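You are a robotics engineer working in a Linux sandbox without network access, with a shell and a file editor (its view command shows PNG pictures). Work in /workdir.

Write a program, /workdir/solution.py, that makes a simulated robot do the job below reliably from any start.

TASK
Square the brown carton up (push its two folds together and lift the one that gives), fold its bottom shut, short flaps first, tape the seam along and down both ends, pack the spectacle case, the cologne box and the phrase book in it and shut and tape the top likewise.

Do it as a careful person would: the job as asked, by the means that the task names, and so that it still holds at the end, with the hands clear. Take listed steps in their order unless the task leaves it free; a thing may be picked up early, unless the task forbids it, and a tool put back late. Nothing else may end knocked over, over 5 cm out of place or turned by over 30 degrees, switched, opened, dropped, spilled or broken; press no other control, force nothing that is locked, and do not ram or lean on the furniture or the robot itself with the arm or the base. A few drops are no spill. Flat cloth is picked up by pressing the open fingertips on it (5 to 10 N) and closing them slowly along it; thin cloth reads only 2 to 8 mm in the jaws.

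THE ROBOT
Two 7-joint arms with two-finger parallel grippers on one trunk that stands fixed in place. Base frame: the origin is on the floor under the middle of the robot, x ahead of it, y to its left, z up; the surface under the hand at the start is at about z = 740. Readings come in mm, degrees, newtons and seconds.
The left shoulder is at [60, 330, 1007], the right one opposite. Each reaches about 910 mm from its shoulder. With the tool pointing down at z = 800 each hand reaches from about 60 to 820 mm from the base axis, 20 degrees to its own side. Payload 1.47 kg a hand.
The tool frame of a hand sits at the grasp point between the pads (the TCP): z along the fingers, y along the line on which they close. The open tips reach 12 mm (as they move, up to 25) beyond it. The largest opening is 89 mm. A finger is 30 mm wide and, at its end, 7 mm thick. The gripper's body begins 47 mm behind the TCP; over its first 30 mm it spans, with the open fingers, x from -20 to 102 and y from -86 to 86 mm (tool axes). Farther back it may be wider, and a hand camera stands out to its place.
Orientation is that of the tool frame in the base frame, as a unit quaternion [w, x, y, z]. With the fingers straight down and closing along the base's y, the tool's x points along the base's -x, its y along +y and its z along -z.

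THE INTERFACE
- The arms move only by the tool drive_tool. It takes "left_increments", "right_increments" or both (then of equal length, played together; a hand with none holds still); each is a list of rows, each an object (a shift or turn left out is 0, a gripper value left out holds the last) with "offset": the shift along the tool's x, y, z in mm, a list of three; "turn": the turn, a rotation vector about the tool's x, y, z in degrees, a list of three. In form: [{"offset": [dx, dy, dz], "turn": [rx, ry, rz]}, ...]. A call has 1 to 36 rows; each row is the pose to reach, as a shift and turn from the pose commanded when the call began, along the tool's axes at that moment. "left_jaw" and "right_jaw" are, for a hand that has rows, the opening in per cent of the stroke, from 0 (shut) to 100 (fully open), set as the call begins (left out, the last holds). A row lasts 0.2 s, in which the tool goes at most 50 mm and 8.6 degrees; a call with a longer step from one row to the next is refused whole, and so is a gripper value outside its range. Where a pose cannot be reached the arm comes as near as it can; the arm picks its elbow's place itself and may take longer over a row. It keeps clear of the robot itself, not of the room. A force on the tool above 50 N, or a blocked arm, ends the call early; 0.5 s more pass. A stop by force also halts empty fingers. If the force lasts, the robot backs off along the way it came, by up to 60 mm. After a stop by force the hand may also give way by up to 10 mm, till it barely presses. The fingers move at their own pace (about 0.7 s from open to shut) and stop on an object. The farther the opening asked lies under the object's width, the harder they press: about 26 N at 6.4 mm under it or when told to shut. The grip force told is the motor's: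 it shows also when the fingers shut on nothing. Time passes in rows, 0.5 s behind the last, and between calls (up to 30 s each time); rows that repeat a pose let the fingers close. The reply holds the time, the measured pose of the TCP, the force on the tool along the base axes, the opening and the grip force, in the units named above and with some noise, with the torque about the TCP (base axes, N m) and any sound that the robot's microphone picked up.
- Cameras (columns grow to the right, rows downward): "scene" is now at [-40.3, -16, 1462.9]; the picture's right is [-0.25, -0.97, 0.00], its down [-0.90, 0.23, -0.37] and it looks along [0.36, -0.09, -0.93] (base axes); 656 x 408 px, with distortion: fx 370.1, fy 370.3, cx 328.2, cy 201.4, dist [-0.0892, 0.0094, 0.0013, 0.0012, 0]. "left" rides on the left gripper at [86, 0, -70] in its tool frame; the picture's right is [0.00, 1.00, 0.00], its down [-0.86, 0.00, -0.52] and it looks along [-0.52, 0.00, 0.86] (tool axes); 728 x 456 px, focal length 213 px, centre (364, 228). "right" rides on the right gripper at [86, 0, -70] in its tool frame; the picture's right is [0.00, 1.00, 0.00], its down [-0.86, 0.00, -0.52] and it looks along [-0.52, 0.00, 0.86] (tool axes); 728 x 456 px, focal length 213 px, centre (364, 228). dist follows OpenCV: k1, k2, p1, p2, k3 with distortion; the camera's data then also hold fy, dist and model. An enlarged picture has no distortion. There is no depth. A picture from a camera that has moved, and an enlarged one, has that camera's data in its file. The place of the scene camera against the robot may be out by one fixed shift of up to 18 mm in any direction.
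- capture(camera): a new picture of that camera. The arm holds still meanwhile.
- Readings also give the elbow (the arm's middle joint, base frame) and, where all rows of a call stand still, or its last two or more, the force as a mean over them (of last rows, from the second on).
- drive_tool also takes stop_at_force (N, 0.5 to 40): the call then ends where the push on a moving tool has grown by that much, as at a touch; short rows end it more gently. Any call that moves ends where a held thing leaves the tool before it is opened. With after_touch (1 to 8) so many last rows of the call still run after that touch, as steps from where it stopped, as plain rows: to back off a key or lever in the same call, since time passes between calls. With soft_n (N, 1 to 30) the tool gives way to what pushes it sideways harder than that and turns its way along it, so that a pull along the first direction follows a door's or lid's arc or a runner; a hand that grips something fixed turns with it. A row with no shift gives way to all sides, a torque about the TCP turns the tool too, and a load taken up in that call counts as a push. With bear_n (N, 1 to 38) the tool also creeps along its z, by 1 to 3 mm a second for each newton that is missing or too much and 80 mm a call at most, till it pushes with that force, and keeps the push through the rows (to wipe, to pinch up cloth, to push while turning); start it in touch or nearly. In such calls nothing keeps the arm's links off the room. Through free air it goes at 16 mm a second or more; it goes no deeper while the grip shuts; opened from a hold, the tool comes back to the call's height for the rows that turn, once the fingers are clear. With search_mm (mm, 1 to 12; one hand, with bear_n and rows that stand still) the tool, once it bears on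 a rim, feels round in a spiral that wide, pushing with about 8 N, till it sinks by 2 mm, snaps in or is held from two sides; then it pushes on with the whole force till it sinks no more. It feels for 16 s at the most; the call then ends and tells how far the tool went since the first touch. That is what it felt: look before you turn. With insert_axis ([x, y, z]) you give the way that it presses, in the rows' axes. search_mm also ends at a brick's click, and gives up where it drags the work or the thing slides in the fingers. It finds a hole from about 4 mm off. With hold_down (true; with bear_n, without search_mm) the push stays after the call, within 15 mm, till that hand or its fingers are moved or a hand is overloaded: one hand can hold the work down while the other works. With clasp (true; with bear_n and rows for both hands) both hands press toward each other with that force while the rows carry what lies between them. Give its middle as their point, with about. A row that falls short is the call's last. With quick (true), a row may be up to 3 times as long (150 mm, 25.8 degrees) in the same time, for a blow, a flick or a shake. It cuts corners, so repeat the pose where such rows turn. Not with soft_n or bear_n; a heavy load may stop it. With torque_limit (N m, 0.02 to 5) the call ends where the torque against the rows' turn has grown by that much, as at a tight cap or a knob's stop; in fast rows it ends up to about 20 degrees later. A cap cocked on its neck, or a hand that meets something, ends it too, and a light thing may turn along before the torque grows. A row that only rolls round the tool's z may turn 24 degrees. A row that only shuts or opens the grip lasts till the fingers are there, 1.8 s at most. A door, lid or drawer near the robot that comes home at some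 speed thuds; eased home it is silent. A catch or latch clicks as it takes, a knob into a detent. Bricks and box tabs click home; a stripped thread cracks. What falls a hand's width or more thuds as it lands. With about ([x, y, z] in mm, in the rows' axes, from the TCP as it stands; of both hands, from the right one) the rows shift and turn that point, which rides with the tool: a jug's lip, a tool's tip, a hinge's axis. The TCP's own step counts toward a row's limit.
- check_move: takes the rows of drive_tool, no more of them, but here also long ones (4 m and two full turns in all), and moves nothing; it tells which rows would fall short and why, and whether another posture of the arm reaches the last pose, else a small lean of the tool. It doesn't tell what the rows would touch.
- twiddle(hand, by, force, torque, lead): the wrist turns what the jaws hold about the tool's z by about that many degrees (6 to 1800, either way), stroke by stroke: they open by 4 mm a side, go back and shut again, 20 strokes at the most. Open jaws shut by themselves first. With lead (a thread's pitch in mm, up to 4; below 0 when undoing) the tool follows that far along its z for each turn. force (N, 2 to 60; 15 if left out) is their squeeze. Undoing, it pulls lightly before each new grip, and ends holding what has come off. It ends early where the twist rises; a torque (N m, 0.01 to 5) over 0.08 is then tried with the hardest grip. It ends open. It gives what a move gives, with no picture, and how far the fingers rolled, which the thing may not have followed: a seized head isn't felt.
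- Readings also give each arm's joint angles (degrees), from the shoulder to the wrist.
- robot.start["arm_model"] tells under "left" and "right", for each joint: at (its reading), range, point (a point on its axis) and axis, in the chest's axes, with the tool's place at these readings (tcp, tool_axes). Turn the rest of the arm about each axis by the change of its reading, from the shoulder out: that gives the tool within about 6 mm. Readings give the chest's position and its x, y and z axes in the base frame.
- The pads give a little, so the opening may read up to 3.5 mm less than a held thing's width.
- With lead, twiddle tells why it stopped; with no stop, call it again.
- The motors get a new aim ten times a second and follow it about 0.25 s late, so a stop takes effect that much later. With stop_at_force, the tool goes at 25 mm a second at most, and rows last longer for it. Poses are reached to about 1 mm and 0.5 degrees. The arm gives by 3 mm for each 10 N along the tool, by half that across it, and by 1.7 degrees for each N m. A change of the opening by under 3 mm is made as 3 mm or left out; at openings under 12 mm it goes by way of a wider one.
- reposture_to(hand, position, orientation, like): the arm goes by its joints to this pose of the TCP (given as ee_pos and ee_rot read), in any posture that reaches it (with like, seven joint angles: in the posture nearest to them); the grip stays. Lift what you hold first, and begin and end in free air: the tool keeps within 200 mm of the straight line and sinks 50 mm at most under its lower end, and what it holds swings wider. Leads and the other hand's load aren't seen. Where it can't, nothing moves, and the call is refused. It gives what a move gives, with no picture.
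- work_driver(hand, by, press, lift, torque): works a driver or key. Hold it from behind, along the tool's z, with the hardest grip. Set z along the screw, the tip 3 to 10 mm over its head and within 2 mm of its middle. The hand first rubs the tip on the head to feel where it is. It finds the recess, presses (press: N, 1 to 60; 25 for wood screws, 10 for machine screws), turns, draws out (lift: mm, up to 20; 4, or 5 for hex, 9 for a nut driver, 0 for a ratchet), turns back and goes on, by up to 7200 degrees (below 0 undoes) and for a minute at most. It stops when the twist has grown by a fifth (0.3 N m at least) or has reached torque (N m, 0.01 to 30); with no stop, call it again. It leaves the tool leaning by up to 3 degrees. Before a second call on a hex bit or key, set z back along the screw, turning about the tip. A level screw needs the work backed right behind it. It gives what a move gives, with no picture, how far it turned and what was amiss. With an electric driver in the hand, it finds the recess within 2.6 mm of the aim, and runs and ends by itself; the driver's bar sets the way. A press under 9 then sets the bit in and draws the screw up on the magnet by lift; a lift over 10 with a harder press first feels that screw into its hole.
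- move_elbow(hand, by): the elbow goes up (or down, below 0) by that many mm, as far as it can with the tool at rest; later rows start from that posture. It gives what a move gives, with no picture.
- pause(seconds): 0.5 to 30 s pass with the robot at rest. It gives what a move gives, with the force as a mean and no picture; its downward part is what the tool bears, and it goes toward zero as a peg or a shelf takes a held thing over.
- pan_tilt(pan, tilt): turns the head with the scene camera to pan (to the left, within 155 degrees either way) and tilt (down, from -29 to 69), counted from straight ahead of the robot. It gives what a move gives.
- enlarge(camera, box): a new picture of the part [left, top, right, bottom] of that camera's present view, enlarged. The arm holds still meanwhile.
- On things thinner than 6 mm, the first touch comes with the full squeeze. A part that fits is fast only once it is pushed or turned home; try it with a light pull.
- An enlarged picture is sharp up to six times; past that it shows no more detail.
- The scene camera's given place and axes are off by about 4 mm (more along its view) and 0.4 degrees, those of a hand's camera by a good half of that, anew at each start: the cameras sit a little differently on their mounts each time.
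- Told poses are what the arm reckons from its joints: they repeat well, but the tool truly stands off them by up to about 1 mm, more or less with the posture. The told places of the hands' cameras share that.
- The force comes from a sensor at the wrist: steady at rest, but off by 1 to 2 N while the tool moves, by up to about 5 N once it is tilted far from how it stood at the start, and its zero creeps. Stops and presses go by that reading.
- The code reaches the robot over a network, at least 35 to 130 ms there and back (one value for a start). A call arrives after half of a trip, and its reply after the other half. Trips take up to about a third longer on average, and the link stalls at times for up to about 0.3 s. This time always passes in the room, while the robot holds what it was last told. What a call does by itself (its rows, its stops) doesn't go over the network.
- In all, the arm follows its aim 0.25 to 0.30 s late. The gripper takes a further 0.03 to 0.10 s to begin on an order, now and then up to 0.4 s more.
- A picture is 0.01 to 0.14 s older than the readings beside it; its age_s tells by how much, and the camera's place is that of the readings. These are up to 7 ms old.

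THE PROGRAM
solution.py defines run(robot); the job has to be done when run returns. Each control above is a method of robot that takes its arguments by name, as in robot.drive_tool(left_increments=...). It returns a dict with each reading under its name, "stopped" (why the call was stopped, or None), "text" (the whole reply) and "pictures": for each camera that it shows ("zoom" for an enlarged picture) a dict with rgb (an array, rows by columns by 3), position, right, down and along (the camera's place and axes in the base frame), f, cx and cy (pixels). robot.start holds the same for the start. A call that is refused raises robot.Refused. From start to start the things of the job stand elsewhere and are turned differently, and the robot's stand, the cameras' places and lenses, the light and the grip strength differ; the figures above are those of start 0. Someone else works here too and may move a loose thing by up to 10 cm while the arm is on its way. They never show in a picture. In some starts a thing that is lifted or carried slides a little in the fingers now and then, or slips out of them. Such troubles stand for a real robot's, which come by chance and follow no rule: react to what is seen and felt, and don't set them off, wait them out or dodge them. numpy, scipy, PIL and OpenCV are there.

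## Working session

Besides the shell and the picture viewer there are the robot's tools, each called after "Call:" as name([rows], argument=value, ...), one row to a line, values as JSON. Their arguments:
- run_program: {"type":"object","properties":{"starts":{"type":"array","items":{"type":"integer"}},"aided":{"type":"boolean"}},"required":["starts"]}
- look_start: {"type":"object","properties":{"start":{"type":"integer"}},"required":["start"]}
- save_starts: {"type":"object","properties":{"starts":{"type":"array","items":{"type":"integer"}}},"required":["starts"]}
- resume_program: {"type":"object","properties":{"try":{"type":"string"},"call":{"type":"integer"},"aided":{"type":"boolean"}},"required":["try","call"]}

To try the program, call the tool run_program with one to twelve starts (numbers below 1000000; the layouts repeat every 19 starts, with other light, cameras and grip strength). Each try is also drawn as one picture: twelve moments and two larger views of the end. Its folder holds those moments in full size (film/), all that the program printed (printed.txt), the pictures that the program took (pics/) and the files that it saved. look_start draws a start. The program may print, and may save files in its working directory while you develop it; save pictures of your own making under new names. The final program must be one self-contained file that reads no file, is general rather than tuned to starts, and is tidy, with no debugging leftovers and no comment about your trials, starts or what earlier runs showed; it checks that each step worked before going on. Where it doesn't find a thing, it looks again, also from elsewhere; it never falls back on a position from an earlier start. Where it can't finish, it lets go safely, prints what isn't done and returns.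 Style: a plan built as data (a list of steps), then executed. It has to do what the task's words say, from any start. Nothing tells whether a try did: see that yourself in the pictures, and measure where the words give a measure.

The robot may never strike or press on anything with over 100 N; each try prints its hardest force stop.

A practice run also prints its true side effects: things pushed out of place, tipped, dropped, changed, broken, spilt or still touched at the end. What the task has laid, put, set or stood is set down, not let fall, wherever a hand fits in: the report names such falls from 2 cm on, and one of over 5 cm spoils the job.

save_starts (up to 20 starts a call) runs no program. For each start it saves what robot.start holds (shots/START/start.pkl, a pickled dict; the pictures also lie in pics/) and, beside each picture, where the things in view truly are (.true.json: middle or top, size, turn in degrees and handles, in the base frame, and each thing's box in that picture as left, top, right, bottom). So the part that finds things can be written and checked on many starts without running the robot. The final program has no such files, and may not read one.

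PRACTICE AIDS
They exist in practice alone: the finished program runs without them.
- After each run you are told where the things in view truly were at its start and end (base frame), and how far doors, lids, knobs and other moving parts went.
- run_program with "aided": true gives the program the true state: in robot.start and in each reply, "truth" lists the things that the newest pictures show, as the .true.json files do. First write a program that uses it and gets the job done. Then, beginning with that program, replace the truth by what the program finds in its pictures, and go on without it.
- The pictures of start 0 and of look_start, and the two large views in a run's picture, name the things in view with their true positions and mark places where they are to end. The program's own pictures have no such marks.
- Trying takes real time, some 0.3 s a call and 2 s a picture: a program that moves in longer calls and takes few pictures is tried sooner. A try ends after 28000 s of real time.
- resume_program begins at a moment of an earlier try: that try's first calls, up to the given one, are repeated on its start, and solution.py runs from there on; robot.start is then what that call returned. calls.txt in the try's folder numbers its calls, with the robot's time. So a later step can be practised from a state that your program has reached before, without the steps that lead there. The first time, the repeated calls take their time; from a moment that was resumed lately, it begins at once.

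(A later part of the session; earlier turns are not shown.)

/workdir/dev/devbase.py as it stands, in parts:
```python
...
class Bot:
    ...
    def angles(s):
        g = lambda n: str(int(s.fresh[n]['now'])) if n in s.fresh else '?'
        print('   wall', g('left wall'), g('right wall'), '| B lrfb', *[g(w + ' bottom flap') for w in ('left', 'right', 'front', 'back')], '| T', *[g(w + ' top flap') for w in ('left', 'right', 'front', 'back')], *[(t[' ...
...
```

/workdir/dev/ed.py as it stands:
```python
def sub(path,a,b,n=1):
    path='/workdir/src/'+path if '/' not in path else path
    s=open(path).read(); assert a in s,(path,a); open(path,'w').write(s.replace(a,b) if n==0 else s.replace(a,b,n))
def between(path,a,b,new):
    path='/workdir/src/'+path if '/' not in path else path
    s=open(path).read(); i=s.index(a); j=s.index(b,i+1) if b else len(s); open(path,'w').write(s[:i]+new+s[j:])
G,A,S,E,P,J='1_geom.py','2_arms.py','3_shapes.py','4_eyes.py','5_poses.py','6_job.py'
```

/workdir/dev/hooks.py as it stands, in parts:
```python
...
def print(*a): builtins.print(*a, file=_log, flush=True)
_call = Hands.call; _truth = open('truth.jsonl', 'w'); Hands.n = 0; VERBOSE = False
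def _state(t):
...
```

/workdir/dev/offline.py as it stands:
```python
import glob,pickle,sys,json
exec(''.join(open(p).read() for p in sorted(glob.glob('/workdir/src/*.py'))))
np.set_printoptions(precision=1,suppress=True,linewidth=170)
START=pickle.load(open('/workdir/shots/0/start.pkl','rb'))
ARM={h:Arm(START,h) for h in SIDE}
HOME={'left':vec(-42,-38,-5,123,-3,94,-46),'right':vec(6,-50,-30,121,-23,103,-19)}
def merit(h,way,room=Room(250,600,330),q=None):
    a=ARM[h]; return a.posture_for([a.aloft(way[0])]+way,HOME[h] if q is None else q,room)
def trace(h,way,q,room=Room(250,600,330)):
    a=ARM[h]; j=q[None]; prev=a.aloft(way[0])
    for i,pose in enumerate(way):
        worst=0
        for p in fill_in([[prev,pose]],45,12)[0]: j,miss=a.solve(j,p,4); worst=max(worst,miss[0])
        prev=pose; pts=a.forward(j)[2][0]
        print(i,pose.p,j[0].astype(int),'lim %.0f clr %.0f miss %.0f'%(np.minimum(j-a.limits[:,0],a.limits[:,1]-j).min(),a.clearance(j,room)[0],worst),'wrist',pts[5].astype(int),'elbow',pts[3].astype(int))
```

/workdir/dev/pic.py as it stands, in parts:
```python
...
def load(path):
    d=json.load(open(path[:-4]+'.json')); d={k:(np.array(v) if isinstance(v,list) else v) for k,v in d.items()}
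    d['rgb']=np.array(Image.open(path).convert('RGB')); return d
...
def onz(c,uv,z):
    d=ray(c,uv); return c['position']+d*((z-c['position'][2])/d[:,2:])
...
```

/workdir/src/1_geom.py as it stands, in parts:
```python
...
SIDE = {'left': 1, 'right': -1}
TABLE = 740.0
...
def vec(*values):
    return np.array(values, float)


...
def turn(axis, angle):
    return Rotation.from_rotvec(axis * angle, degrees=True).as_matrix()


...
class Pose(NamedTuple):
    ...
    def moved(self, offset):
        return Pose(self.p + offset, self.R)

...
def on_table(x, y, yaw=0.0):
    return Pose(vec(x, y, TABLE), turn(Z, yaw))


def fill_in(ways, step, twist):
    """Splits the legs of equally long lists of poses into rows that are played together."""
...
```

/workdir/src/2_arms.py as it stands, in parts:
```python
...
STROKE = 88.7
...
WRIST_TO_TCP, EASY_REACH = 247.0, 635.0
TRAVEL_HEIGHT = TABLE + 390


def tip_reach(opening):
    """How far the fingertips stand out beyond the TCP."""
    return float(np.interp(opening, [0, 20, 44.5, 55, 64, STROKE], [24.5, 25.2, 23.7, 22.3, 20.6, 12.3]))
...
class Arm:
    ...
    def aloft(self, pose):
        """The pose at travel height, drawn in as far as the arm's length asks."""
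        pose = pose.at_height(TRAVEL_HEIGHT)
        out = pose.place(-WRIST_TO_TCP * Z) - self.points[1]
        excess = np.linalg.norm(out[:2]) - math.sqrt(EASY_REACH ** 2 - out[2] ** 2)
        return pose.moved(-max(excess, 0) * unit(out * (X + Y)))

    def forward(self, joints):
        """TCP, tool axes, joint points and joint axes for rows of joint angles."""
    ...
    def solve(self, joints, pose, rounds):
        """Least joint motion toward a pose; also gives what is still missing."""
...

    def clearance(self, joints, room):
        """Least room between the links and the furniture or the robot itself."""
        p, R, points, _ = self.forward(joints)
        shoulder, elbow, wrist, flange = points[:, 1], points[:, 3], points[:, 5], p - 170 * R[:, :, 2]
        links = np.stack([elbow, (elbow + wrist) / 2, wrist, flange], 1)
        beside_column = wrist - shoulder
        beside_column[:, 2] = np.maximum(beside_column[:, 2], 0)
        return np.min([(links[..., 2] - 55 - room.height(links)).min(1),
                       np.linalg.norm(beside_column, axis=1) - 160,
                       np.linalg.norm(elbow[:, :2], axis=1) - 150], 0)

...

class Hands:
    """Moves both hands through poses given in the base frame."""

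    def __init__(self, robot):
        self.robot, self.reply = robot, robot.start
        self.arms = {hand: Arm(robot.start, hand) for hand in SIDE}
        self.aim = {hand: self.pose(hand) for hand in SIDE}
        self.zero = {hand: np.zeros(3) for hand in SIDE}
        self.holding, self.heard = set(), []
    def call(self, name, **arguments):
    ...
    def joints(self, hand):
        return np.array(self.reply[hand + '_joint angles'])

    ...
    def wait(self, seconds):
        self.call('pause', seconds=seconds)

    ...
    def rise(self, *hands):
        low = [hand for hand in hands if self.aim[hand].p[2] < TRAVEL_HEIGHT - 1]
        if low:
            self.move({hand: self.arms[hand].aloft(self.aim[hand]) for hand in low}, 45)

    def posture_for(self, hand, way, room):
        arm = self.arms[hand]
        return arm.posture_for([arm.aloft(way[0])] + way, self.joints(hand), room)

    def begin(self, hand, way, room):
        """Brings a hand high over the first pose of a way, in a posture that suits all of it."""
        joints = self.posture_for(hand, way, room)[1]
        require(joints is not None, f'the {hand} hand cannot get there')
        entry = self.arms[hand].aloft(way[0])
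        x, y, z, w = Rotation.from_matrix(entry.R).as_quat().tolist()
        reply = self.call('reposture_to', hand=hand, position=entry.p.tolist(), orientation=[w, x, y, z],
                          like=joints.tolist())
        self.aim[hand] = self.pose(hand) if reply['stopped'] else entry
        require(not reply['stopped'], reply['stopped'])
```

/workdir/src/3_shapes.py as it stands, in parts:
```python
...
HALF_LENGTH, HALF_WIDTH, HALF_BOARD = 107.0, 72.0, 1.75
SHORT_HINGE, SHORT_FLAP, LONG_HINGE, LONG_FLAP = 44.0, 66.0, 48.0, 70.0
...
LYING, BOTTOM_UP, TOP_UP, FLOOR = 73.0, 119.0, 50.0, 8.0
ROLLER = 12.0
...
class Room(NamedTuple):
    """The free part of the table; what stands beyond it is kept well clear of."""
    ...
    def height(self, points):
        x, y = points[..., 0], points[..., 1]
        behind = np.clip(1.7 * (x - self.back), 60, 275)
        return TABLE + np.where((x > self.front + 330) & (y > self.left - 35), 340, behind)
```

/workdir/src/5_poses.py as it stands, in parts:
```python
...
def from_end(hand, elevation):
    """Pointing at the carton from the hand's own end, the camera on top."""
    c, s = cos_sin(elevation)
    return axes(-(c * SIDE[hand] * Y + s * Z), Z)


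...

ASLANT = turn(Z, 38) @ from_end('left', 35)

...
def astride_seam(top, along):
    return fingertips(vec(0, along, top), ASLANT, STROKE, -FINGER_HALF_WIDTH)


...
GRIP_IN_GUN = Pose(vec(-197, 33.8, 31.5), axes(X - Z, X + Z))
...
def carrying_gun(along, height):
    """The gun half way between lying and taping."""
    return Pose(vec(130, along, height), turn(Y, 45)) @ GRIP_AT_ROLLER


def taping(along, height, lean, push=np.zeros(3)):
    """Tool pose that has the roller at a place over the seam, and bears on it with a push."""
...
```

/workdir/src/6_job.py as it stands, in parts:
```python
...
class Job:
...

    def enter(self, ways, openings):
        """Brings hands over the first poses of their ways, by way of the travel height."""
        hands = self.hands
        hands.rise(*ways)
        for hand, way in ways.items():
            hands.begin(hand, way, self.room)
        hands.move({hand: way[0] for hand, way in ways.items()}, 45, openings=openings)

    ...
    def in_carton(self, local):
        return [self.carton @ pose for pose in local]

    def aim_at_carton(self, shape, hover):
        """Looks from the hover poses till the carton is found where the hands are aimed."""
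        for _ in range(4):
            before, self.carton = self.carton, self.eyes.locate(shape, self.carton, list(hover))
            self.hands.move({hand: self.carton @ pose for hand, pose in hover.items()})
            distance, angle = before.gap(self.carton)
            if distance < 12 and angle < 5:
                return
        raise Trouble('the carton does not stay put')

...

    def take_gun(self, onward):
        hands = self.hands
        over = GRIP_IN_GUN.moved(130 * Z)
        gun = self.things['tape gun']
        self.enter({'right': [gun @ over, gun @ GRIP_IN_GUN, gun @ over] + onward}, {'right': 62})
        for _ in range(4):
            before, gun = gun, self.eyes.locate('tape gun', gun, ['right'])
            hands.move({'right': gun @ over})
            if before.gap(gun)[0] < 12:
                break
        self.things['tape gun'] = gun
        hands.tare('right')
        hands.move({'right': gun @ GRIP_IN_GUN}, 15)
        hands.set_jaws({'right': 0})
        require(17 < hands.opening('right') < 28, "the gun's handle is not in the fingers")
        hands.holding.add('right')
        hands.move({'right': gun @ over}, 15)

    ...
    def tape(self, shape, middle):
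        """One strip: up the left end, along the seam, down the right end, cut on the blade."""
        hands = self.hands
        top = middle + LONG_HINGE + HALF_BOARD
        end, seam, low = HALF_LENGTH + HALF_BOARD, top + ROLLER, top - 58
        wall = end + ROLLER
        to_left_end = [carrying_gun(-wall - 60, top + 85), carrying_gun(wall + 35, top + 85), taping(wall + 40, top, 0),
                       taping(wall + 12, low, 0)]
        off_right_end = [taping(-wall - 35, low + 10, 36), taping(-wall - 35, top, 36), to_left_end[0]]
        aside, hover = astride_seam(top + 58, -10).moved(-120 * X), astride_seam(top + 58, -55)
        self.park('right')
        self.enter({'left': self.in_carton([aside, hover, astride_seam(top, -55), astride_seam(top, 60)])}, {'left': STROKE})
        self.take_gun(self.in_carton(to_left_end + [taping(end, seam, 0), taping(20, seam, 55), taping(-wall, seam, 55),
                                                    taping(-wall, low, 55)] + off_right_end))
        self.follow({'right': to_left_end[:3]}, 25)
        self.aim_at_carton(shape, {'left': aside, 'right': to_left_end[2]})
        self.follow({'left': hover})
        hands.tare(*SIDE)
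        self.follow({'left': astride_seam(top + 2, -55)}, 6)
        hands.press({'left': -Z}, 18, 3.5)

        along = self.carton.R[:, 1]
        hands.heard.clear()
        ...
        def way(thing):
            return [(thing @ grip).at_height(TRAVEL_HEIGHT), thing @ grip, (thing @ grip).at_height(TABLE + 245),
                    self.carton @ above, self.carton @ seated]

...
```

```bash
cd /workdir && tail -3 runs/035*/calls.txt | cut -c1-300; cat >> dev/offline.py <<'EOF'
def chain(h,q):
    p,R,pts,ax=ARM[h].forward(q[None]); p,R,pts=p[0],R[0],pts[0]
    return {'sh':pts[1],'j3':pts[2],'elb':pts[3],'j5':pts[4],'wr':pts[5],'j7':p-247*R[:,2],'fl':p-150*R[:,2],'tcp':p,'cam':p+R@vec(91,0,-81)}
def segd(a,b,c,d):
    t=np.linspace(0,1,15)[:,None]; return np.linalg.norm((a+t*(b-a))[:,None]-(c+t*(d-c))[None],axis=2).min()
SEG=[('sh','j3'),('j3','elb'),('elb','j5'),('j5','wr'),('wr','j7'),('j7','fl'),('fl','tcp'),('fl','cam')]
def armgap(ql,qr,n=4):
    L,R=chain('left',ql),chain('right',qr)
    return sorted((int(segd(L[a],L[b],R[c],R[d])),'L '+a+'-'+b,'R '+c+'-'+d) for a,b in SEG for c,d in SEG)[:n]
EOF
sed -i 's/VERBOSE = False/VERBOSE = False/' dev/hooks.py
cat > /tmp/x.py <<'EOF'
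def run(robot):
    r=robot.pause(seconds=.5); print(r['left_joint angles'],r['right_joint angles'])
EOF
dev/build truth extra=/tmp/x.py
```

```text
134 246.0 s drive_tool
135 247.5 s drive_tool
136 247.5 s capture
```

```bash
cd /workdir && cat > /tmp/t.py <<'EOF'
exec(open('/workdir/dev/offline.py').read())
gun=on_table(462,-555,-14)@Pose(vec(141.5,-50.2,0),np.eye(3))
def run_to(h,q,way):
    a=ARM[h]; j=q[None]; p,R=a.forward(j)[:2]
    for pose in fill_in([[Pose(p[0],R[0])]+way],45,12)[0]: j,m=a.solve(j,pose,4)
    return j[0]
middle=BOTTOM_UP
top = middle + LONG_HINGE + HALF_BOARD
end, seam, low = HALF_LENGTH + HALF_BOARD, top + ROLLER, top - 58; wall=end+ROLLER
c=on_table(407,-262,-2); over=gun@GRIP_IN_GUN.moved(130*Z)
qr=run_to('right',vec(24,-65,-43,141,-50,51,16),[over,gun@GRIP_IN_GUN,over]+[c@p for p in [carrying_gun(-wall - 60, top + 85), carrying_gun(wall + 35, top + 85), taping(wall + 40, top, 0),taping(wall+26,top-29,0)]])
ql=run_to('left',vec(40,1,30,111,-50,20,58),[c@astride_seam(top+58,-10).moved(-120*X),c@astride_seam(top,-55)])
print(ql,qr,armgap(ql,qr))
for h,q in (('left',ql),('right',qr)): print({k:v.astype(int).tolist() for k,v in chain(h,q).items()})
EOF
python3 /tmp/t.py
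```

```text
[  41.1   35.8   21.    92.7 -104.4   10.8   97.1] [ 39.1  28.3 -24.3  66.9  28.4 129.1  24.6] [(73, 'L elb-j5', 'R fl-tcp'), (73, 'L j5-wr', 'R fl-tcp'), (73, 'L wr-j7', 'R fl-tcp'), (148, 'L j7-fl', 'R fl-tcp')]
{'sh': [60, 329, 1006], 'j3': [189, 217, 1244], 'elb': [206, 177, 1216], 'j5': [349, -112, 1077], 'wr': [349, -112, 1077], 'j7': [285, -152, 1069], 'fl': [331, -216, 1014], 'tcp': [404, -315, 928], 'cam': [395, -304, 1049]}
{'sh': [59, -330, 1006], 'j3': [167, -242, 1264], 'elb': [214, -232, 1242], 'j5': [540, -117, 1300], 'wr': [540, -117, 1300], 'j7': [590, -87, 1251], 'fl': [522, -85, 1182], 'tcp': [416, -81, 1076], 'cam': [537, -85, 1069]}
```

```bash
cd /workdir && cat > /tmp/t.py <<'EOF'
exec(open('/workdir/dev/offline.py').read())
gun=on_table(462,-555,-14)@Pose(vec(141.5,-50.2,0),np.eye(3))
def run_to(h,q,way):
    a=ARM[h]; j=q[None]; p,R=a.forward(j)[:2]
    for pose in fill_in([[Pose(p[0],R[0])]+way],45,12)[0]: j,m=a.solve(j,pose,4)
    return j[0]
middle=BOTTOM_UP
top = middle + LONG_HINGE + HALF_BOARD
end, seam, low = HALF_LENGTH + HALF_BOARD, top + ROLLER, top - 58; wall=end+ROLLER
over=gun@GRIP_IN_GUN.moved(130*Z)
sites=[(370,-300),(405,-260),(370,-220),(370,-160)]
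RQ=[]
for s in sites:
    c=on_table(*s)
    q0=run_to('right',vec(24,-65,-43,141,-50,51,16),[over,gun@GRIP_IN_GUN,over]+[c@p for p in [carrying_gun(-wall - 60, top + 85), carrying_gun(wall + 35, top + 85), taping(wall + 40, top, 0)]])
    q1=run_to('right',q0,[c@taping(wall,low,0)]); q2=run_to('right',q1,[c@taping(end-25,seam,0)]); q3=run_to('right',q2,[c@taping(20,seam,33)]); RQ.append((q0,q1,q2,q3))
for az in (30,40,50):
  for el in (35,45,55,65):
    ASLANT=turn(Z,az)@from_end('left',el); out=[]
    for s,rq in zip(sites,RQ):
        c=on_table(*s); aside=c@astride_seam(top+58,-10).moved(-120*X); pin=c@astride_seam(top,-55)
        m,q=merit('left',[aside,pin]); qa=run_to('left',q,[aside]); qp=run_to('left',qa,[pin])
        g=min(armgap(qp,r,1)[0] for r in rq[:3]); ga=min(armgap(qa,r,1)[0] for r in rq)
        out.append(f'{g[0]} {g[1][2:]}/{g[2][2:]}, {ga[0]} {ga[1][2:]}/{ga[2][2:]}')
    print(az,el,' | '.join(out))
EOF
python3 /tmp/t.py
```

```text
30 35 45 elb-j5/fl-tcp, 143 fl-cam/sh-j3 | 45 elb-j5/fl-tcp, 142 fl-cam/elb-j5 | 52 elb-j5/fl-tcp, 144 fl-cam/fl-tcp | 107 j7-fl/fl-tcp, 121 fl-cam/elb-j5
30 45 74 elb-j5/fl-tcp, 125 fl-cam/fl-tcp | 90 elb-j5/fl-tcp, 125 fl-cam/fl-tcp | 52 elb-j5/fl-tcp, 125 fl-cam/fl-tcp | 60 elb-j5/fl-tcp, 115 fl-cam/elb-j5
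30 55 75 wr-j7/fl-tcp, 108 fl-cam/fl-tcp | 87 wr-j7/fl-tcp, 88 j7-fl/elb-j5 | 57 elb-j5/fl-tcp, 108 fl-cam/fl-tcp | 69 wr-j7/fl-tcp, 108 fl-cam/fl-tcp
30 65 68 elb-j5/fl-tcp, 72 j7-fl/elb-j5 | 85 wr-j7/fl-tcp, 45 j7-fl/elb-j5 | 84 wr-j7/fl-tcp, 89 j7-fl/elb-j5 | 57 elb-j5/fl-tcp, 95 fl-cam/fl-tcp
40 35 78 elb-j5/fl-tcp, 130 fl-cam/sh-j3 | 79 elb-j5/fl-tcp, 141 fl-cam/elb-j5 | 79 elb-j5/fl-tcp, 146 fl-cam/fl-tcp | 72 elb-j5/fl-tcp, 120 fl-cam/elb-j5
40 45 85 elb-j5/fl-tcp, 121 j7-fl/sh-j3 | 96 elb-j5/fl-tcp, 123 j7-fl/elb-j5 | 71 elb-j5/fl-tcp, 124 fl-cam/fl-tcp | 113 elb-j5/fl-tcp, 116 fl-cam/elb-j5
40 55 87 elb-j5/fl-tcp, 101 j7-fl/elb-j5 | 99 wr-j7/fl-tcp, 80 j7-fl/elb-j5 | 65 elb-j5/fl-tcp, 104 fl-cam/fl-tcp | 70 elb-j5/fl-tcp, 104 fl-cam/fl-tcp
40 65 79 elb-j5/fl-tcp, 70 j7-fl/elb-j5 | 89 elb-j5/fl-tcp, 40 j7-fl/elb-j5 | 90 elb-j5/fl-tcp, 86 j7-fl/elb-j5 | 69 elb-j5/fl-tcp, 87 fl-cam/fl-tcp
50 35 113 elb-j5/fl-tcp, 110 j7-fl/sh-j3 | 110 elb-j5/fl-tcp, 127 j7-fl/sh-j3 | 109 elb-j5/fl-tcp, 143 fl-cam/sh-j3 | 104 elb-j5/fl-tcp, 119 fl-cam/elb-j5
50 45 102 elb-j5/fl-tcp, 97 j7-fl/sh-j3 | 109 elb-j5/fl-tcp, 105 j7-fl/sh-j3 | 90 elb-j5/fl-tcp, 123 fl-cam/fl-tcp | 86 elb-j5/fl-tcp, 116 fl-cam/elb-j5
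50 55 95 elb-j5/fl-tcp, 81 j7-fl/sh-j3 | 107 elb-j5/fl-tcp, 75 j7-fl/j3-elb | 103 elb-j5/fl-tcp, 101 fl-cam/fl-tcp | 79 elb-j5/fl-tcp, 101 fl-cam/fl-tcp
50 65 89 elb-j5/fl-tcp, 65 j7-fl/elb-j5 | 98 elb-j5/fl-tcp, 33 j7-fl/elb-j5 | 98 elb-j5/fl-tcp, 79 j7-fl/elb-j5 | 77 elb-j5/fl-tcp, 81 fl-cam/fl-tcp
```

```bash
cd /workdir && python3 - <<'EOF'
import sys; sys.path.insert(0,'dev')
from pic import *
c=load('start0/pics/000_scene.png'); print(onz(c,[[330,383],[305,383],[355,383],[150,345],[462,250]],740))
EOF
cat > /tmp/x.py <<'EOF'
def run(robot):
    job=Job(robot); h=job.hands; h.wait(.5); print(h.joints('left'),h.joints('right'),h.reply['left_elbow'],h.reply['right_elbow'])
    print(h.call('check_move',right_increments=[{'offset':[0,0,0]}])['text'][:300])
    for by in (-60,-60,60,60,60):
        try: r=h.call('move_elbow',hand='right',by=by); print('R',by,h.joints('right'),h.reply['right_elbow'])
        except Trouble as e: print(e)
    for by in (-60,-60,60,60,60):
        try: r=h.call('move_elbow',hand='left',by=by); print('L',by,h.joints('left'),h.reply['left_elbow'])
        except Trouble as e: print(e)
    h.call('capture',camera='scene')
EOF
dev/build truth from=35:5 extra=/tmp/x.py
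```

```text
[[ -99.55935767   -3.7631416   740.        ]
 [ -88.48483342   39.60203703  740.        ]
 [-110.86404977  -47.05365378  740.        ]
 [  42.90180394  308.64668005  740.        ]
 [  69.52451091 -323.76462667  740.        ]]
resume 035_start0 102
```

Call:
resume_program(try="035_start0", call=135, aided=true)

```text
start 0: the program ran to its end; ended at 260 s after 13 calls; force stops 0; side effects: lost carton back bottom is still touched; lost carton front bottom is still touched; lost gun is still touched; picture: runs/036_start0/film.png
truly, at the start (base frame, mm): brown carton middle [457.0, -149.0, 742.0], turned -78.0 degrees; spectacle case middle [381.0, 153.0, 757.0], turned 11.0 degrees; brown carton inside top [416.0, -158.0, 813.0], turned -78.0 degrees; cologne box middle [289.0, 31.0, 758.0], turned 62.0 degrees; phrase book middle [539.0, 101.0, 753.0], turned 25.0 degrees; brown carton back bottom flap middle [403.0, -303.0, 751.0], turned to 0.0 degrees (shut 90.0, open 0.0); brown carton back wall middle [485.0, -286.0, 751.0], turned to 178.0 degrees (shut 90.0, open 0.0); brown carton back top flap middle [568.0, -269.0, 751.0], turned to 0.0 degrees (shut 90.0, open 0.0); brown carton front bottom flap middle [375.0, -166.0, 742.0], turned to 0.0 degrees (shut 90.0, open 0.0); brown carton left bottom flap middle [372.0, -131.0, 748.0], turned to 0.0 degrees (shut 90.0, open 0.0); brown carton left wall middle [450.0, -115.0, 748.0], turned to 2.0 degrees (shut 90.0, open 0.0); brown carton front top flap middle [539.0, -132.0, 742.0], turned to 0.0 degrees (shut 90.0, open 0.0); red tape gun middle [462.0, -555.0, 769.0], turned -14.0 degrees; brown carton left top flap middle [528.0, -99.0, 748.0], turned to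 0.0 degrees (shut 90.0, open 0.0); carton leaflet middle [762.0, -163.0, 873.0], turned -89.0 degrees
truly, at the end (base frame, mm): brown carton middle [335.0, -256.0, 859.0], turned -92.0 degrees; spectacle case middle [381.0, 153.0, 757.0], turned 11.0 degrees; brown carton inside top [407.0, -259.0, 901.0], turned -92.0 degrees; cologne box middle [289.0, 31.0, 758.0], turned 62.0 degrees; phrase book middle [539.0, 101.0, 753.0], turned 25.0 degrees; brown carton right bottom flap middle [406.0, -333.0, 900.0], turned to 95.6 degrees (shut 90.0, open 0.0); brown carton back bottom flap middle [443.0, -266.0, 907.0], turned to 90.5 degrees (shut 90.0, open 0.0); brown carton front bottom flap middle [371.0, -258.0, 907.0], turned to 90.5 degrees (shut 90.0, open 0.0); red tape gun middle [415.0, -65.0, 1020.0], turned -140.0 degrees; brown carton right wall middle [403.0, -369.0, 859.0], turned to 87.2 degrees (shut 90.0, open 0.0); brown carton back wall middle [478.0, -267.0, 859.0], turned to 92.8 degrees (shut 90.0, open 0.0); brown carton left bottom flap middle [407.0, -191.0, 900.0], turned to 95.7 degrees (shut 90.0, open 0.0); brown carton right top flap middle [403.0, -369.0, 779.0], turned to 0.0 degrees (shut 90.0, open 0.0); brown carton back top flap middle [478.0, -267.0, 775.0], turned to 0.4 degrees (shut 90.0, open 0.0); brown carton left wall middle [410.0, -155.0, 859.0], turned to 87.2 degrees (shut 90.0, open 0.0); brown carton front top flap middle [335.0, -256.0, 775.0], turned to 0.5 degrees (shut 90.0, open 0.0)
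truly, parts that move: brown carton back bottom flap turns from 90 (shut) to 0 (open) degrees: 0 at the start, 0 to 90.5 on the way, 90.5 at the end; brown carton back wall turns from 90 (shut) to 0 (open) degrees: 178 at the start, 92.8 to 178 on the way, 92.8 at the end; brown carton back top flap turns from 90 (shut) to 0 (open) degrees: 0 at the start, 0 to 0.7 on the way, 0.4 at the end; brown carton front bottom flap turns from 90 (shut) to 0 (open) degrees: 0 at the start, 0 to 90.5 on the way, 90.5 at the end; brown carton left bottom flap turns from 90 (shut) to 0 (open) degrees: 0 at the start, 0 to 95.7 on the way, 95.7 at the end; brown carton left wall turns from 90 (shut) to 0 (open) degrees: 2 at the start, 2 to 87.2 on the way, 87.2 at the end; brown carton front top flap turns from 90 (shut) to 0 (open) degrees: 0 at the start, 0 to 0.7 on the way, 0.5 at the end; brown carton left top flap turns from 90 (shut) to 0 (open) degrees: 0 at the start, 0 to 0 on the way, 0 at the end
```

```bash
cd /workdir && dev/r; python3 -c "
from PIL import Image; import glob
im=Image.open(sorted(glob.glob('runs/035*/pics/*scene.png'))[-1]); im.resize((1312,816)).point(lambda v:min(255,int(v*1.5))).save('/tmp/s.png')"
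```

```text
23:00:39
runs/036_start0
[  41.6   36.3   20.7   91.8 -108.2   11.1  101.4] [ 39.8  28.3 -25.1  67.1  28.5 129.   24.4] [207.1, 175.0, 1214.2] [213.1, -230.9, 1241.9]
   104 >> every row is in reach
every row is in reach
R -60 [ 63.2  50.8 -82.7  62.3  53.5 146.8   2.6] [211.1, -147.0, 1187.0]
   106 >> right hand out of reach, approached as far as the arm can: row 1
R -60 [ 63.3  52.9 -85.9  61.8  55.6 148.5   1.1] [213.1, -143.0, 1181.0]
R 60 [ 47.8  30.9 -38.4  66.5  32.7 131.4  20.3] [209.0, -214.0, 1237.0]
   108 >> right hand out of reach, approached as far as the arm can: row 1
R 60 [ 37.4  27.7 -21.4  67.4  27.4 128.4  25.4] [214.0, -235.9, 1244.1]
   109 >> right hand out of reach, approached as far as the arm can: row 1
R 60 [ 37.4  27.7 -21.5  67.4  27.4 128.4  25.4] [214.0, -235.9, 1244.1]
   110 >> left hand out of reach, approached as far as the arm can: row 1
L -60 [  34.1   38.4   31.    92.7 -109.8   15.7   98. ] [224.9, 186.1, 1209.1]
   111 >> left hand out of reach, approached as far as the arm can: row 1
L -60 [  34.1   38.4   31.    92.7 -109.8   15.7   97.9] [224.9, 186.1, 1209.1]
   112 >> left hand out of reach, approached as far as the arm can: row 1
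L 60 [  40.9   36.5   21.6   91.8 -108.4   11.5  101. ] [208.9, 176.0, 1213.9]
   113 >> left hand out of reach, approached as far as the arm can: row 1
L 60 [  40.9   36.5   21.6   91.8 -108.4   11.5  101. ] [208.9, 176.0, 1213.9]
   114 >> left hand out of reach, approached as far as the arm can: row 1
L 60 [  40.9   36.5   21.6   91.8 -108.4   11.5  101. ] [208.9, 176.0, 1213.9]
```

View /tmp/s.png

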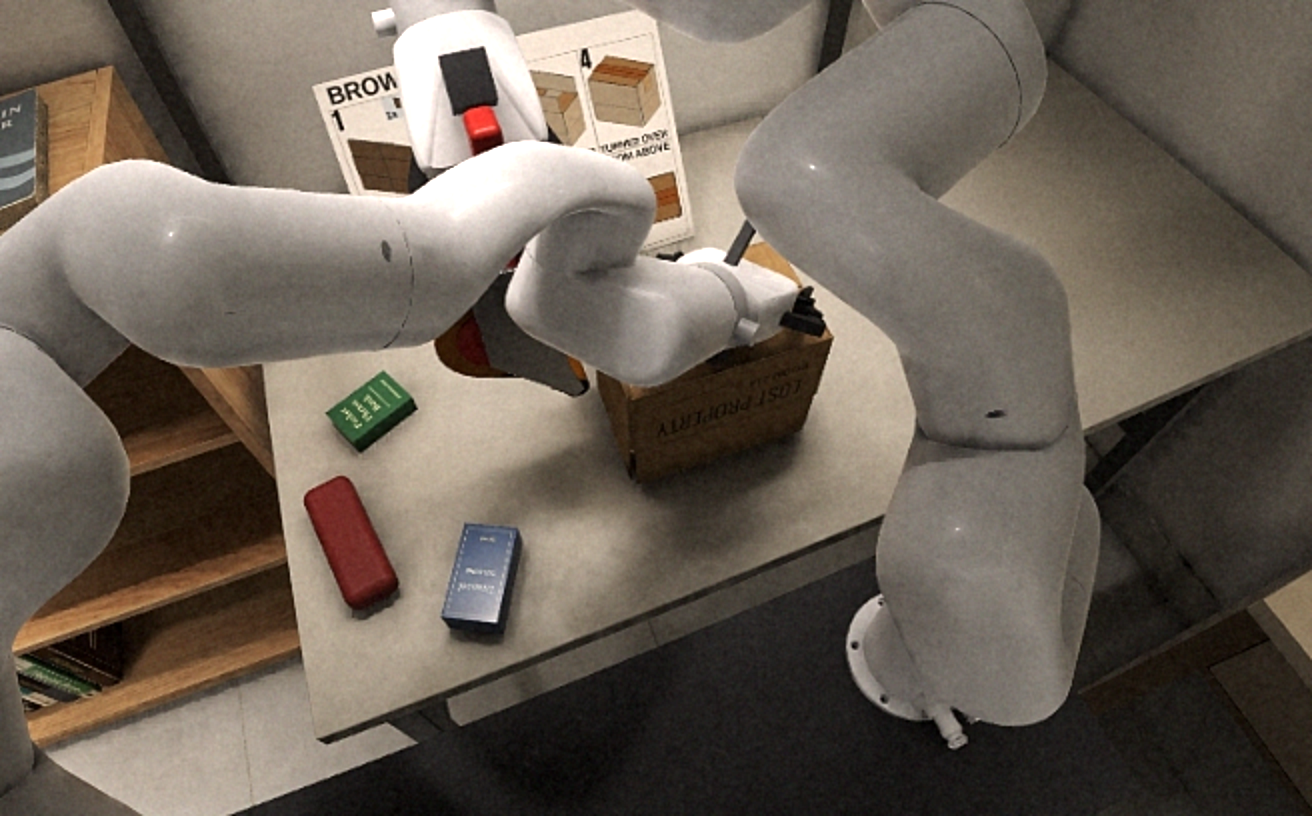

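```bash
cd /workdir/dev && python3 - <<'EOF'
from ed import *
between(A,"    def clearance(","class Hands",'''    def skeleton(self, joints):
        """Points along the links from the shoulder to the TCP, for rows of joint angles."""
        p, R, points, _ = self.forward(joints)
        knots = np.stack([points[:, 1], points[:, 3], points[:, 5], p - WRIST_TO_TCP * R[:, :, 2], p], 1)
        return np.einsum('ij,njk->nik', LINK_POINTS, knots)

    def clearance(self, joints, room, avoid):
        """Least room between the links and the furniture, the robot itself or the points to avoid."""
        skeleton = self.skeleton(joints)
        links, elbow, wrist = skeleton[:, 4:-2], skeleton[:, 4], skeleton[:, 10]
        beside_column = wrist - skeleton[:, 0]
        beside_column[:, 2] = np.maximum(beside_column[:, 2], 0)
        return np.min([(links[..., 2] - 55 - room.height(links)).min(1),
                       np.linalg.norm(beside_column, axis=1) - 160,
                       np.linalg.norm(links[:, :, None] - avoid, axis=3).min((1, 2)) - 95], 0)

    def follow(self, joints, way):
        """Joint angles, and what is missing, step by step along a way."""
        for pose in way[:1] + fill_in([way], 45, 12)[0]:
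            joints, missing = self.solve(joints, pose, 4)
            yield joints, missing

    def posture_for(self, way, present, room, avoid=MAST):
        """Merit and joint angles of the best posture in which to begin a way."""
        first, missing = self.solve(np.vstack([present, self.seeds]), way[0], 40)
        first = first[missing < 2]
        if not len(first):
            return -math.inf, None
        merit = np.full(len(first), 30.0)
        for joints, missing in self.follow(first, way):
            to_limit = np.minimum(joints - self.limits[:, 0], self.limits[:, 1] - joints).min(1)
            merit = np.min([merit, to_limit, self.clearance(joints, room, avoid) / 2, 30 - 10 * missing], 0)
        for part in np.linspace(0.1, 0.9, 9):
            swung = present + part * (first - present)
            skeleton = self.skeleton(swung)
            tcp, wrist = skeleton[:, -1], skeleton[:, 10]
            lowest = np.minimum(tcp[:, 2] - np.maximum(room.height(tcp), TABLE + 240), wrist[:, 2] - TABLE - 280)
            merit = np.min([merit, lowest - 40, self.clearance(swung, room, MAST) + 20], 0)
        merit -= 0.02 * np.abs(first - present).sum(1)
        return merit.max(), first[merit.argmax()]


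''')
sub(A,"links, elbow, wrist = skeleton[:, 4:-2], skeleton[:, 4], skeleton[:, 10]","links, wrist = skeleton[:, 4:-2], skeleton[:, 10]")
sub(A,"TRAVEL_HEIGHT = TABLE + 390\n","""TRAVEL_HEIGHT = TABLE + 390
MAST = np.linspace(vec(-90, 0, TABLE), vec(-60, 0, TABLE + 720), 12)
# Weights of shoulder, elbow, wrist, flange axis and TCP; the elbow is point 4, the wrist point 10.
LINK_POINTS = np.array([np.interp(np.arange(16), [0, 4, 10, 11, 15], knot) for knot in np.eye(5)]).T
""")
sub(A,"""    def posture_for(self, hand, way, room):
        arm = self.arms[hand]
        return arm.posture_for([arm.aloft(way[0])] + way, self.joints(hand), room)

    def begin(self, hand, way, room):""","""    def posture_for(self, hand, way, room, avoid=MAST):
        arm = self.arms[hand]
        return arm.posture_for([arm.aloft(way[0])] + way, self.joints(hand), room, avoid)

    def begin(self, hand, way, room, avoid=MAST):""")
sub(A,"joints = self.posture_for(hand, way, room)[1]","joints = self.posture_for(hand, way, room, avoid)[1]")
sub('/workdir/dev/offline.py',"def merit(h,way,room=Room(250,600,330),q=None):","def merit(h,way,room=Room(250,600,330),q=None,avoid=MAST):")
sub('/workdir/dev/offline.py',"HOME[h] if q is None else q,room)","HOME[h] if q is None else q,room,avoid)")
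sub('/workdir/dev/offline.py',"a.clearance(j,room)","a.clearance(j,room,MAST)")
EOF
cd .. && python3 - <<'EOF'
s=open('/tmp/t.py').read()
s=s[:s.index('for az in')]+'''
for az in (25,35,45):
  for el in (25,35,45):
    ASLANT=turn(Z,az)@from_end('left',el); out=[]
    for s,rq in zip(sites,RQ):
        c=on_table(*s); aside=c@astride_seam(top+58,20).moved(-110*X); pin=c@astride_seam(top,-55)
        av=np.vstack([MAST,ARM['right'].skeleton(np.array(rq[1:3])).reshape(-1,3)])
        a=ARM['left']; m,q=a.posture_for([aside,pin],run_to('left',HOME['left'],[]),Room(250,600,330),av); qa=q; qp=run_to('left',qa,[pin])
        g=min(armgap(qp,r,1)[0] for r in rq[:3]); ga=min(armgap(qa,r,1)[0] for r in rq)
        out.append(f'm{m:.0f} j6 {qp[5]:.0f}: {g[0]} {g[1][2:]}/{g[2][2:]}, {ga[0]} {ga[1][2:]}/{ga[2][2:]}')
    print(az,el,' | '.join(out))
'''
s=s.replace("m,q=a.posture_for([aside,pin],run_to('left',HOME['left'],[])","m,q=a.posture_for([aside.moved(60*Z),aside,pin],HOME['left']").replace("qa=q;","qa=run_to('left',q,[aside]);")
open('/tmp/t.py','w').write(s)
EOF
python3 /tmp/t.py
```

```text
25 25 m-4 j6 -32: 95 wr-j7/fl-tcp, 144 fl-cam/fl-tcp | m-4 j6 -32: 96 j7-fl/fl-tcp, 144 fl-cam/elb-j5 | m-4 j6 -43: 93 wr-j7/fl-tcp, 144 fl-cam/fl-tcp | m-4 j6 -43: 96 j7-fl/fl-tcp, 144 fl-cam/fl-tcp
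25 35 m-6 j6 22: 91 j7-fl/fl-tcp, 144 fl-cam/fl-tcp | m-6 j6 7: 91 j7-fl/fl-tcp, 142 fl-cam/elb-j5 | m-6 j6 30: 91 j7-fl/fl-tcp, 144 fl-cam/fl-tcp | m-6 j6 -25: 91 j7-fl/fl-tcp, 135 fl-cam/elb-j5
25 45 m-13 j6 31: 79 j7-fl/fl-tcp, 130 fl-cam/fl-tcp | m-13 j6 43: 79 j7-fl/fl-tcp, 130 fl-cam/fl-tcp | m-13 j6 28: 79 j7-fl/fl-tcp, 130 fl-cam/fl-tcp | m-13 j6 20: 79 j7-fl/fl-tcp, 125 fl-cam/elb-j5
35 25 m11 j6 -25: 128 j7-fl/fl-tcp, 151 fl-cam/fl-tcp | m11 j6 -31: 128 j7-fl/fl-tcp, 142 fl-cam/elb-j5 | m10 j6 -36: 128 j7-fl/fl-tcp, 151 fl-cam/fl-tcp | m10 j6 -43: 128 j7-fl/fl-tcp, 149 fl-cam/elb-j5
35 35 m9 j6 -10: 122 j7-fl/fl-tcp, 148 fl-cam/fl-tcp | m9 j6 -14: 120 wr-j7/fl-tcp, 141 fl-cam/elb-j5 | m9 j6 -19: 122 j7-fl/fl-tcp, 148 fl-cam/fl-tcp | m8 j6 -31: 122 j7-fl/fl-tcp, 134 fl-cam/elb-j5
35 45 m1 j6 16: 106 j7-fl/fl-tcp, 129 fl-cam/fl-tcp | m1 j6 24: 106 j7-fl/fl-tcp, 129 fl-cam/fl-tcp | m1 j6 14: 106 j7-fl/fl-tcp, 129 fl-cam/fl-tcp | m1 j6 18: 106 j7-fl/fl-tcp, 126 fl-cam/elb-j5
45 25 m7 j6 -48: 129 elb-j5/sh-j3, 149 fl-cam/sh-j3 | m19 j6 -36: 158 j7-fl/fl-tcp, 141 fl-cam/elb-j5 | m10 j6 -27: 158 j7-fl/fl-tcp, 158 fl-cam/fl-tcp | m21 j6 -35: 158 j7-fl/fl-tcp, 147 fl-cam/elb-j5
45 35 m8 j6 -3: 137 elb-j5/fl-tcp, 147 fl-cam/sh-j3 | m14 j6 -9: 144 elb-j5/fl-tcp, 141 fl-cam/elb-j5 | m20 j6 -13: 148 elb-j5/fl-tcp, 151 fl-cam/fl-tcp | m22 j6 -20: 151 j7-fl/fl-tcp, 133 fl-cam/elb-j5
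45 45 m2 j6 14: 133 j7-fl/fl-tcp, 129 fl-cam/fl-tcp | m6 j6 13: 133 j7-fl/fl-tcp, 129 fl-cam/fl-tcp | m15 j6 3: 133 j7-fl/fl-tcp, 129 fl-cam/fl-tcp | m15 j6 -2: 133 j7-fl/fl-tcp, 126 fl-cam/elb-j5
```

```bash
cd /workdir/dev && python3 - <<'EOF'
from ed import *
sub(P,"turn(Z, 38) @ from_end('left', 35)","turn(Z, 42) @ from_end('left', 32)")
sub(A,"    def begin(self,",'''    def foresee(self, hand, way):
        """Where the arm's links will be at the end of a way."""
        arm = self.arms[hand]
        *_, (joints, _) = arm.follow(self.joints(hand)[None], [self.aim[hand]] + way)
        return arm.skeleton(joints)[0]

    def begin(self,''')
sub(J,"def enter(self, ways, openings):","def enter(self, ways, openings, avoid=MAST):")
sub(J,"hands.begin(hand, way, self.room)","hands.begin(hand, way, self.room, avoid)")
between(J,"    def take_gun","        for _ in range(4):\n            before, gun",'''    def take_gun(self):
        hands = self.hands
        gun, over = self.things['tape gun'], GRIP_IN_GUN.moved(130 * Z)
''')
between(J,"        aside, hover = astride","        self.follow({'right': to_left_end[:3]}, 25)",'''        aside, hover = astride_seam(top + 58, 20).moved(-110 * X), astride_seam(top + 58, -55)
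        pick_up = [self.things['tape gun'] @ GRIP_IN_GUN.moved(height * Z) for height in (130, 0, 130)]
        there = pick_up + self.in_carton(to_left_end)
        back = self.in_carton([taping(end, seam, 0), taping(20, seam, 55), taping(-wall, seam, 55), taping(-wall, low, 55)]
                              + off_right_end) + pick_up[:2]
        hands.rise(*SIDE)
        self.enter({'right': there + back}, {'right': 62})
        self.enter({'left': self.in_carton([aside, hover, astride_seam(top, -55)])}, {'left': STROKE},
                   np.vstack([MAST, hands.foresee('right', there)]))
        self.take_gun()
''')
EOF
cd .. && dev/build truth vv from=33:5 to=6
```

```text
resume 033_start0 102
```

Call:
resume_program(try="033_start0", call=102, aided=true)

```text
start 0: the program ran to its end; ended at 273 s after 50 calls; force stops 0; side effects: lost carton back bottom is still touched; lost carton front bottom is still touched; lost gun is still touched; picture: runs/037_start0/film.png
truly, at the start (base frame, mm): brown carton middle [457.0, -149.0, 742.0], turned -78.0 degrees; spectacle case middle [381.0, 153.0, 757.0], turned 11.0 degrees; brown carton inside top [416.0, -158.0, 813.0], turned -78.0 degrees; cologne box middle [289.0, 31.0, 758.0], turned 62.0 degrees; phrase book middle [539.0, 101.0, 753.0], turned 25.0 degrees; brown carton back bottom flap middle [403.0, -303.0, 751.0], turned to 0.0 degrees (shut 90.0, open 0.0); brown carton back wall middle [485.0, -286.0, 751.0], turned to 178.0 degrees (shut 90.0, open 0.0); brown carton back top flap middle [568.0, -269.0, 751.0], turned to 0.0 degrees (shut 90.0, open 0.0); brown carton front bottom flap middle [375.0, -166.0, 742.0], turned to 0.0 degrees (shut 90.0, open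 0.0); brown carton left bottom flap middle [372.0, -131.0, 748.0], turned to 0.0 degrees (shut 90.0, open 0.0); brown carton left wall middle [450.0, -115.0, 748.0], turned to 2.0 degrees (shut 90.0, open 0.0); brown carton front top flap middle [539.0, -132.0, 742.0], turned to 0.0 degrees (shut 90.0, open 0.0); red tape gun middle [462.0, -555.0, 769.0], turned -14.0 degrees; brown carton left top flap middle [528.0, -99.0, 748.0], turned to 0.0 degrees (shut 90.0, open 0.0); carton leaflet middle [762.0, -163.0, 873.0], turned -89.0 degrees
truly, at the end (base frame, mm): brown carton middle [334.0, -258.0, 859.0], turned -92.0 degrees; spectacle case middle [381.0, 153.0, 757.0], turned 11.0 degrees; brown carton inside top [406.0, -260.0, 901.0], turned -92.0 degrees; cologne box middle [289.0, 31.0, 758.0], turned 62.0 degrees; phrase book middle [539.0, 101.0, 753.0], turned 25.0 degrees; brown carton right bottom flap middle [405.0, -335.0, 900.0], turned to 95.6 degrees (shut 90.0, open 0.0); brown carton back bottom flap middle [442.0, -268.0, 907.0], turned to 90.5 degrees (shut 90.0, open 0.0); brown carton front bottom flap middle [370.0, -259.0, 907.0], turned to 90.5 degrees (shut 90.0, open 0.0); red tape gun middle [413.0, -99.0, 1040.0], turned 109.0 degrees; brown carton back wall middle [477.0, -269.0, 859.0], turned to 92.8 degrees (shut 90.0, open 0.0); brown carton left bottom flap middle [407.0, -192.0, 900.0], turned to 95.7 degrees (shut 90.0, open 0.0); brown carton left wall middle [410.0, -157.0, 859.0], turned to 87.2 degrees (shut 90.0, open 0.0); brown carton front top flap middle [335.0, -258.0, 775.0], turned to 1.2 degrees (shut 90.0, open 0.0); brown carton left top flap middle [410.0, -157.0, 779.0], turned to 0.0 degrees (shut 90.0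, open 0.0); carton leaflet middle [762.0, -163.0, 873.0], turned -89.0 degrees
truly, parts that move: brown carton back bottom flap turns from 90 (shut) to 0 (open) degrees: 0 at the start, 0 to 90.5 on the way, 90.5 at the end; brown carton back wall turns from 90 (shut) to 0 (open) degrees: 178 at the start, 92.8 to 178 on the way, 92.8 at the end; brown carton back top flap turns from 90 (shut) to 0 (open) degrees: 0 at the start, 0 to 0.7 on the way, 0.7 at the end; brown carton front bottom flap turns from 90 (shut) to 0 (open) degrees: 0 at the start, 0 to 90.5 on the way, 90.5 at the end; brown carton left bottom flap turns from 90 (shut) to 0 (open) degrees: 0 at the start, 0 to 95.7 on the way, 95.7 at the end; brown carton left wall turns from 90 (shut) to 0 (open) degrees: 2 at the start, 2 to 87.2 on the way, 87.2 at the end; brown carton front top flap turns from 90 (shut) to 0 (open) degrees: 0 at the start, 0 to 1.2 on the way, 1.2 at the end; brown carton left top flap turns from 90 (shut) to 0 (open) degrees: 0 at the start, 0 to 0 on the way, 0 at the end
```

```bash
cd /workdir && dev/r 3 520 scene
```

```text
23:04:33
runs/037_start0
== 5 tape the bottom call 102 t 197
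   103 l [ 354.5 -250.2 1129.9] F [-0.6  1.3  0.8] w 0.0 [ 34  13  27  88  14  50 143]
   103 r [ 458.6 -269.1 1130.1] F [ 0.7  0.4 -0.1] w 0.0 [ 59 -29 -54 112  11  81  96]
   104 r q [ 20 -62 -42 141 -46  48  13] like [ 51 -90 -41 138 -74  81  29] merit -3
   105 r [ 403.8 -557.4  901.8] F [ 0.2 -1.1  0.5] w 62.0 [  24  -36  -82  154 -106    2   52]
   106 l q [ 39  -3  28 116 -57  19  68] merit -31
   107 l [ 294.3 -237.7  986.2] F [-1.  1.  1.] w 88.9 [  39    8   29  120 -104   20  112]
   110 r [ 403.8 -557.6  901.8] F [ 0.  -1.1  0.1] w 62.0 [  24  -36  -82  154 -105    2   52]
   112 r [ 403.8 -557.4  771.3] F [ 0.   0.  -0.1] w 62.0 [  44  -66 -111  150 -144   24   63]
   113 r [ 403.8 -557.8  771.3] F [-0.1 -0.6  0.1] w 21.8 [  44  -66 -111  150 -144   24   63]
   114 r [ 404.  -557.3  900.1] F [-0.2 -0.4 -4.2] w 21.8 [  24  -35  -81  154 -104    2   51]
   115 r [ 409.4  -66.1 1105.4] F [-0.6  2.7 -4.8] w 21.8 [ 38  30 -21  58  30 134  27]
   119 l [ 295.5 -236.2  986.1] F [-0.9  0.8  1. ] w 88.9 [  38    8   29  120 -107   17  114]
   119 r [ 416.7  -67.5 1105.8] F [ 0.3  2.2 -5. ] w 21.8 [ 36  31 -21  57  31 134  29]
   120 l [ 403.3 -315.5  985.6] F [-1.   1.2  1. ] w 88.9 [ 38  30  26  94 -98  16  93]
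   122 l [ 405.4 -315.7  937.7] F [0.8 0.3 8.5] w 89.7 [  39   35   26   94 -112   18  107]
   123 l [ 406.  -315.7  935.7] F [0.6 0.4 8.9] w 89.7 [  39   35   26   94 -113   18  107]
   124 l [ 406.1 -315.4  933.2] F [0.7 0.6 9.5] w 90.1 [  39   35   26   94 -114   18  108]
   125 l [ 406.  -315.7  931.1] F [ 1.2  1.3 10.2] w 90.1 [  39   35   26   94 -114   19  108]
   126 l [ 406.1 -315.7  929.1] F [ 0.9  1.6 10.9] w 90.1 [  39   35   26   93 -115   19  108]
   127 l [ 406.3 -315.5  927.6] F [ 0.8  1.8 11.3] w 90.1 [  39   36   26   93 -115   19  109]
   128 l [ 406.3 -315.6  927.3] F [ 0.7  2.5 12.3] w 90.1 [  39   36   26   93 -115   19  109]
   129 l [ 406.  -316.1  926.9] F [ 0.3  2.8 14.3] w 90.1 [  39   36   26   93 -116   19  110]
   130 l [ 406.  -316.1  926.8] F [ 0.2  2.3 15.4] w 90.1 [  38   36   26   93 -116   19  110]
   131 l [ 406.  -316.1  926.8] F [ 0.3  2.4 15.5] w 90.1 [  38   36   26   93 -116   19  110]
   132 l [ 406.  -316.2  926.7] F [ 0.1  2.8 16.6] w 90.5 [  38   36   26   93 -116   19  110]
   133 r [ 414.9 -107.2 1047.9] F [-0.2  0.2  0. ] w 21.8 [ 38  24 -23  76  24 123  20]
   134 r [ 415.9 -112.5 1048. ] F [0.2 3.  0.5] w 21.8 [ 37  23 -23  77  24 122  19]
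   135 r [ 415.2 -117.3 1048.1] F [0.6 5.1 0.2] w 21.8 [ 37  22 -23  78  23 122  18]
   136 r [ 415.3 -119.9 1048.2] F [1.  6.5 0.3] w 22.2 [ 37  22 -23  79  23 122  17]
   137 >> heard: rip, rip
   137 r [ 415.1 -120.3 1094.1] F [ 0.5  6.1 -0.7] w 22.2 [ 35  23 -22  70  25 129  20]
   peek ('wall 1', 'rr') wall 87 87 B 95 95 90 90 T 0 ? 1 ? [334, -258, 859] -92 90 FL [ 1.  -2.1 15.6] FR [ 0.5  6.1 -0.7]
   139 r [ 415.2 -122.4 1118.2] F [0.3 0.5 1. ] w 21.8 [ 33  26 -22  62  25 135  23]
   140 r [ 415.2 -121.3 1116.4] F [0.2 2.9 3.9] w 21.8 [ 33  25 -22  63  25 134  22]
   141 r [ 415.  -120.4 1114.7] F [0.4 3.2 3.2] w 21.8 [ 34  25 -22  64  25 134  22]
   142 r [ 415.1 -120.  1112.5] F [0.8 4.1 2.5] w 21.8 [ 34  25 -22  65  25 133  22]
   143 r [ 414.9 -119.6 1111.8] F [0.7 4.1 6.3] w 21.8 [ 34  25 -22  65  25 133  22]
   144 r [ 414.6 -120.  1111.8] F [0.8 4.6 7.6] w 21.8 [ 34  25 -22  65  25 133  22]
   145 r [ 415.2 -119.3 1109.9] F [0.3 5.4 6.1] w 21.8 [ 34  25 -22  65  26 133  21]
   146 r [ 415.  -118.9 1108.9] F [0.4 5.4 4.7] w 21.8 [ 34  24 -22  66  26 132  21]
   147 r [ 415.3 -119.2 1106.6] F [0.5 6.2 2.8] w 21.8 [ 34  24 -22  66  26 132  21]
   148 r [ 414.7 -119.4 1103.2] F [0.4 6.1 1.1] w 22.2 [ 34  24 -22  68  25 131  21]
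   149 r [ 415.2 -119.  1100.8] F [0.2 5.8 0.9] w 22.2 [ 34  24 -22  68  25 131  21]
   150 r [ 414.9 -118.8 1098.1] F [0.7 5.8 0.8] w 22.2 [ 34  24 -22  69  25 130  21]
   151 r [ 415. -119. 1096.] F [0.4 6.2 0.8] w 22.2 [ 34  24 -22  69  25 130  20]
   at ['tape:751', 'press:304', 'require:25']
   peek  wall 87 87 B 95 95 90 90 T 0 ? 1 ? [334, -258, 859] -92 90
Could not tape the bottom: nothing pushes back where the carton should be.
Not done: tape the bottom.
```

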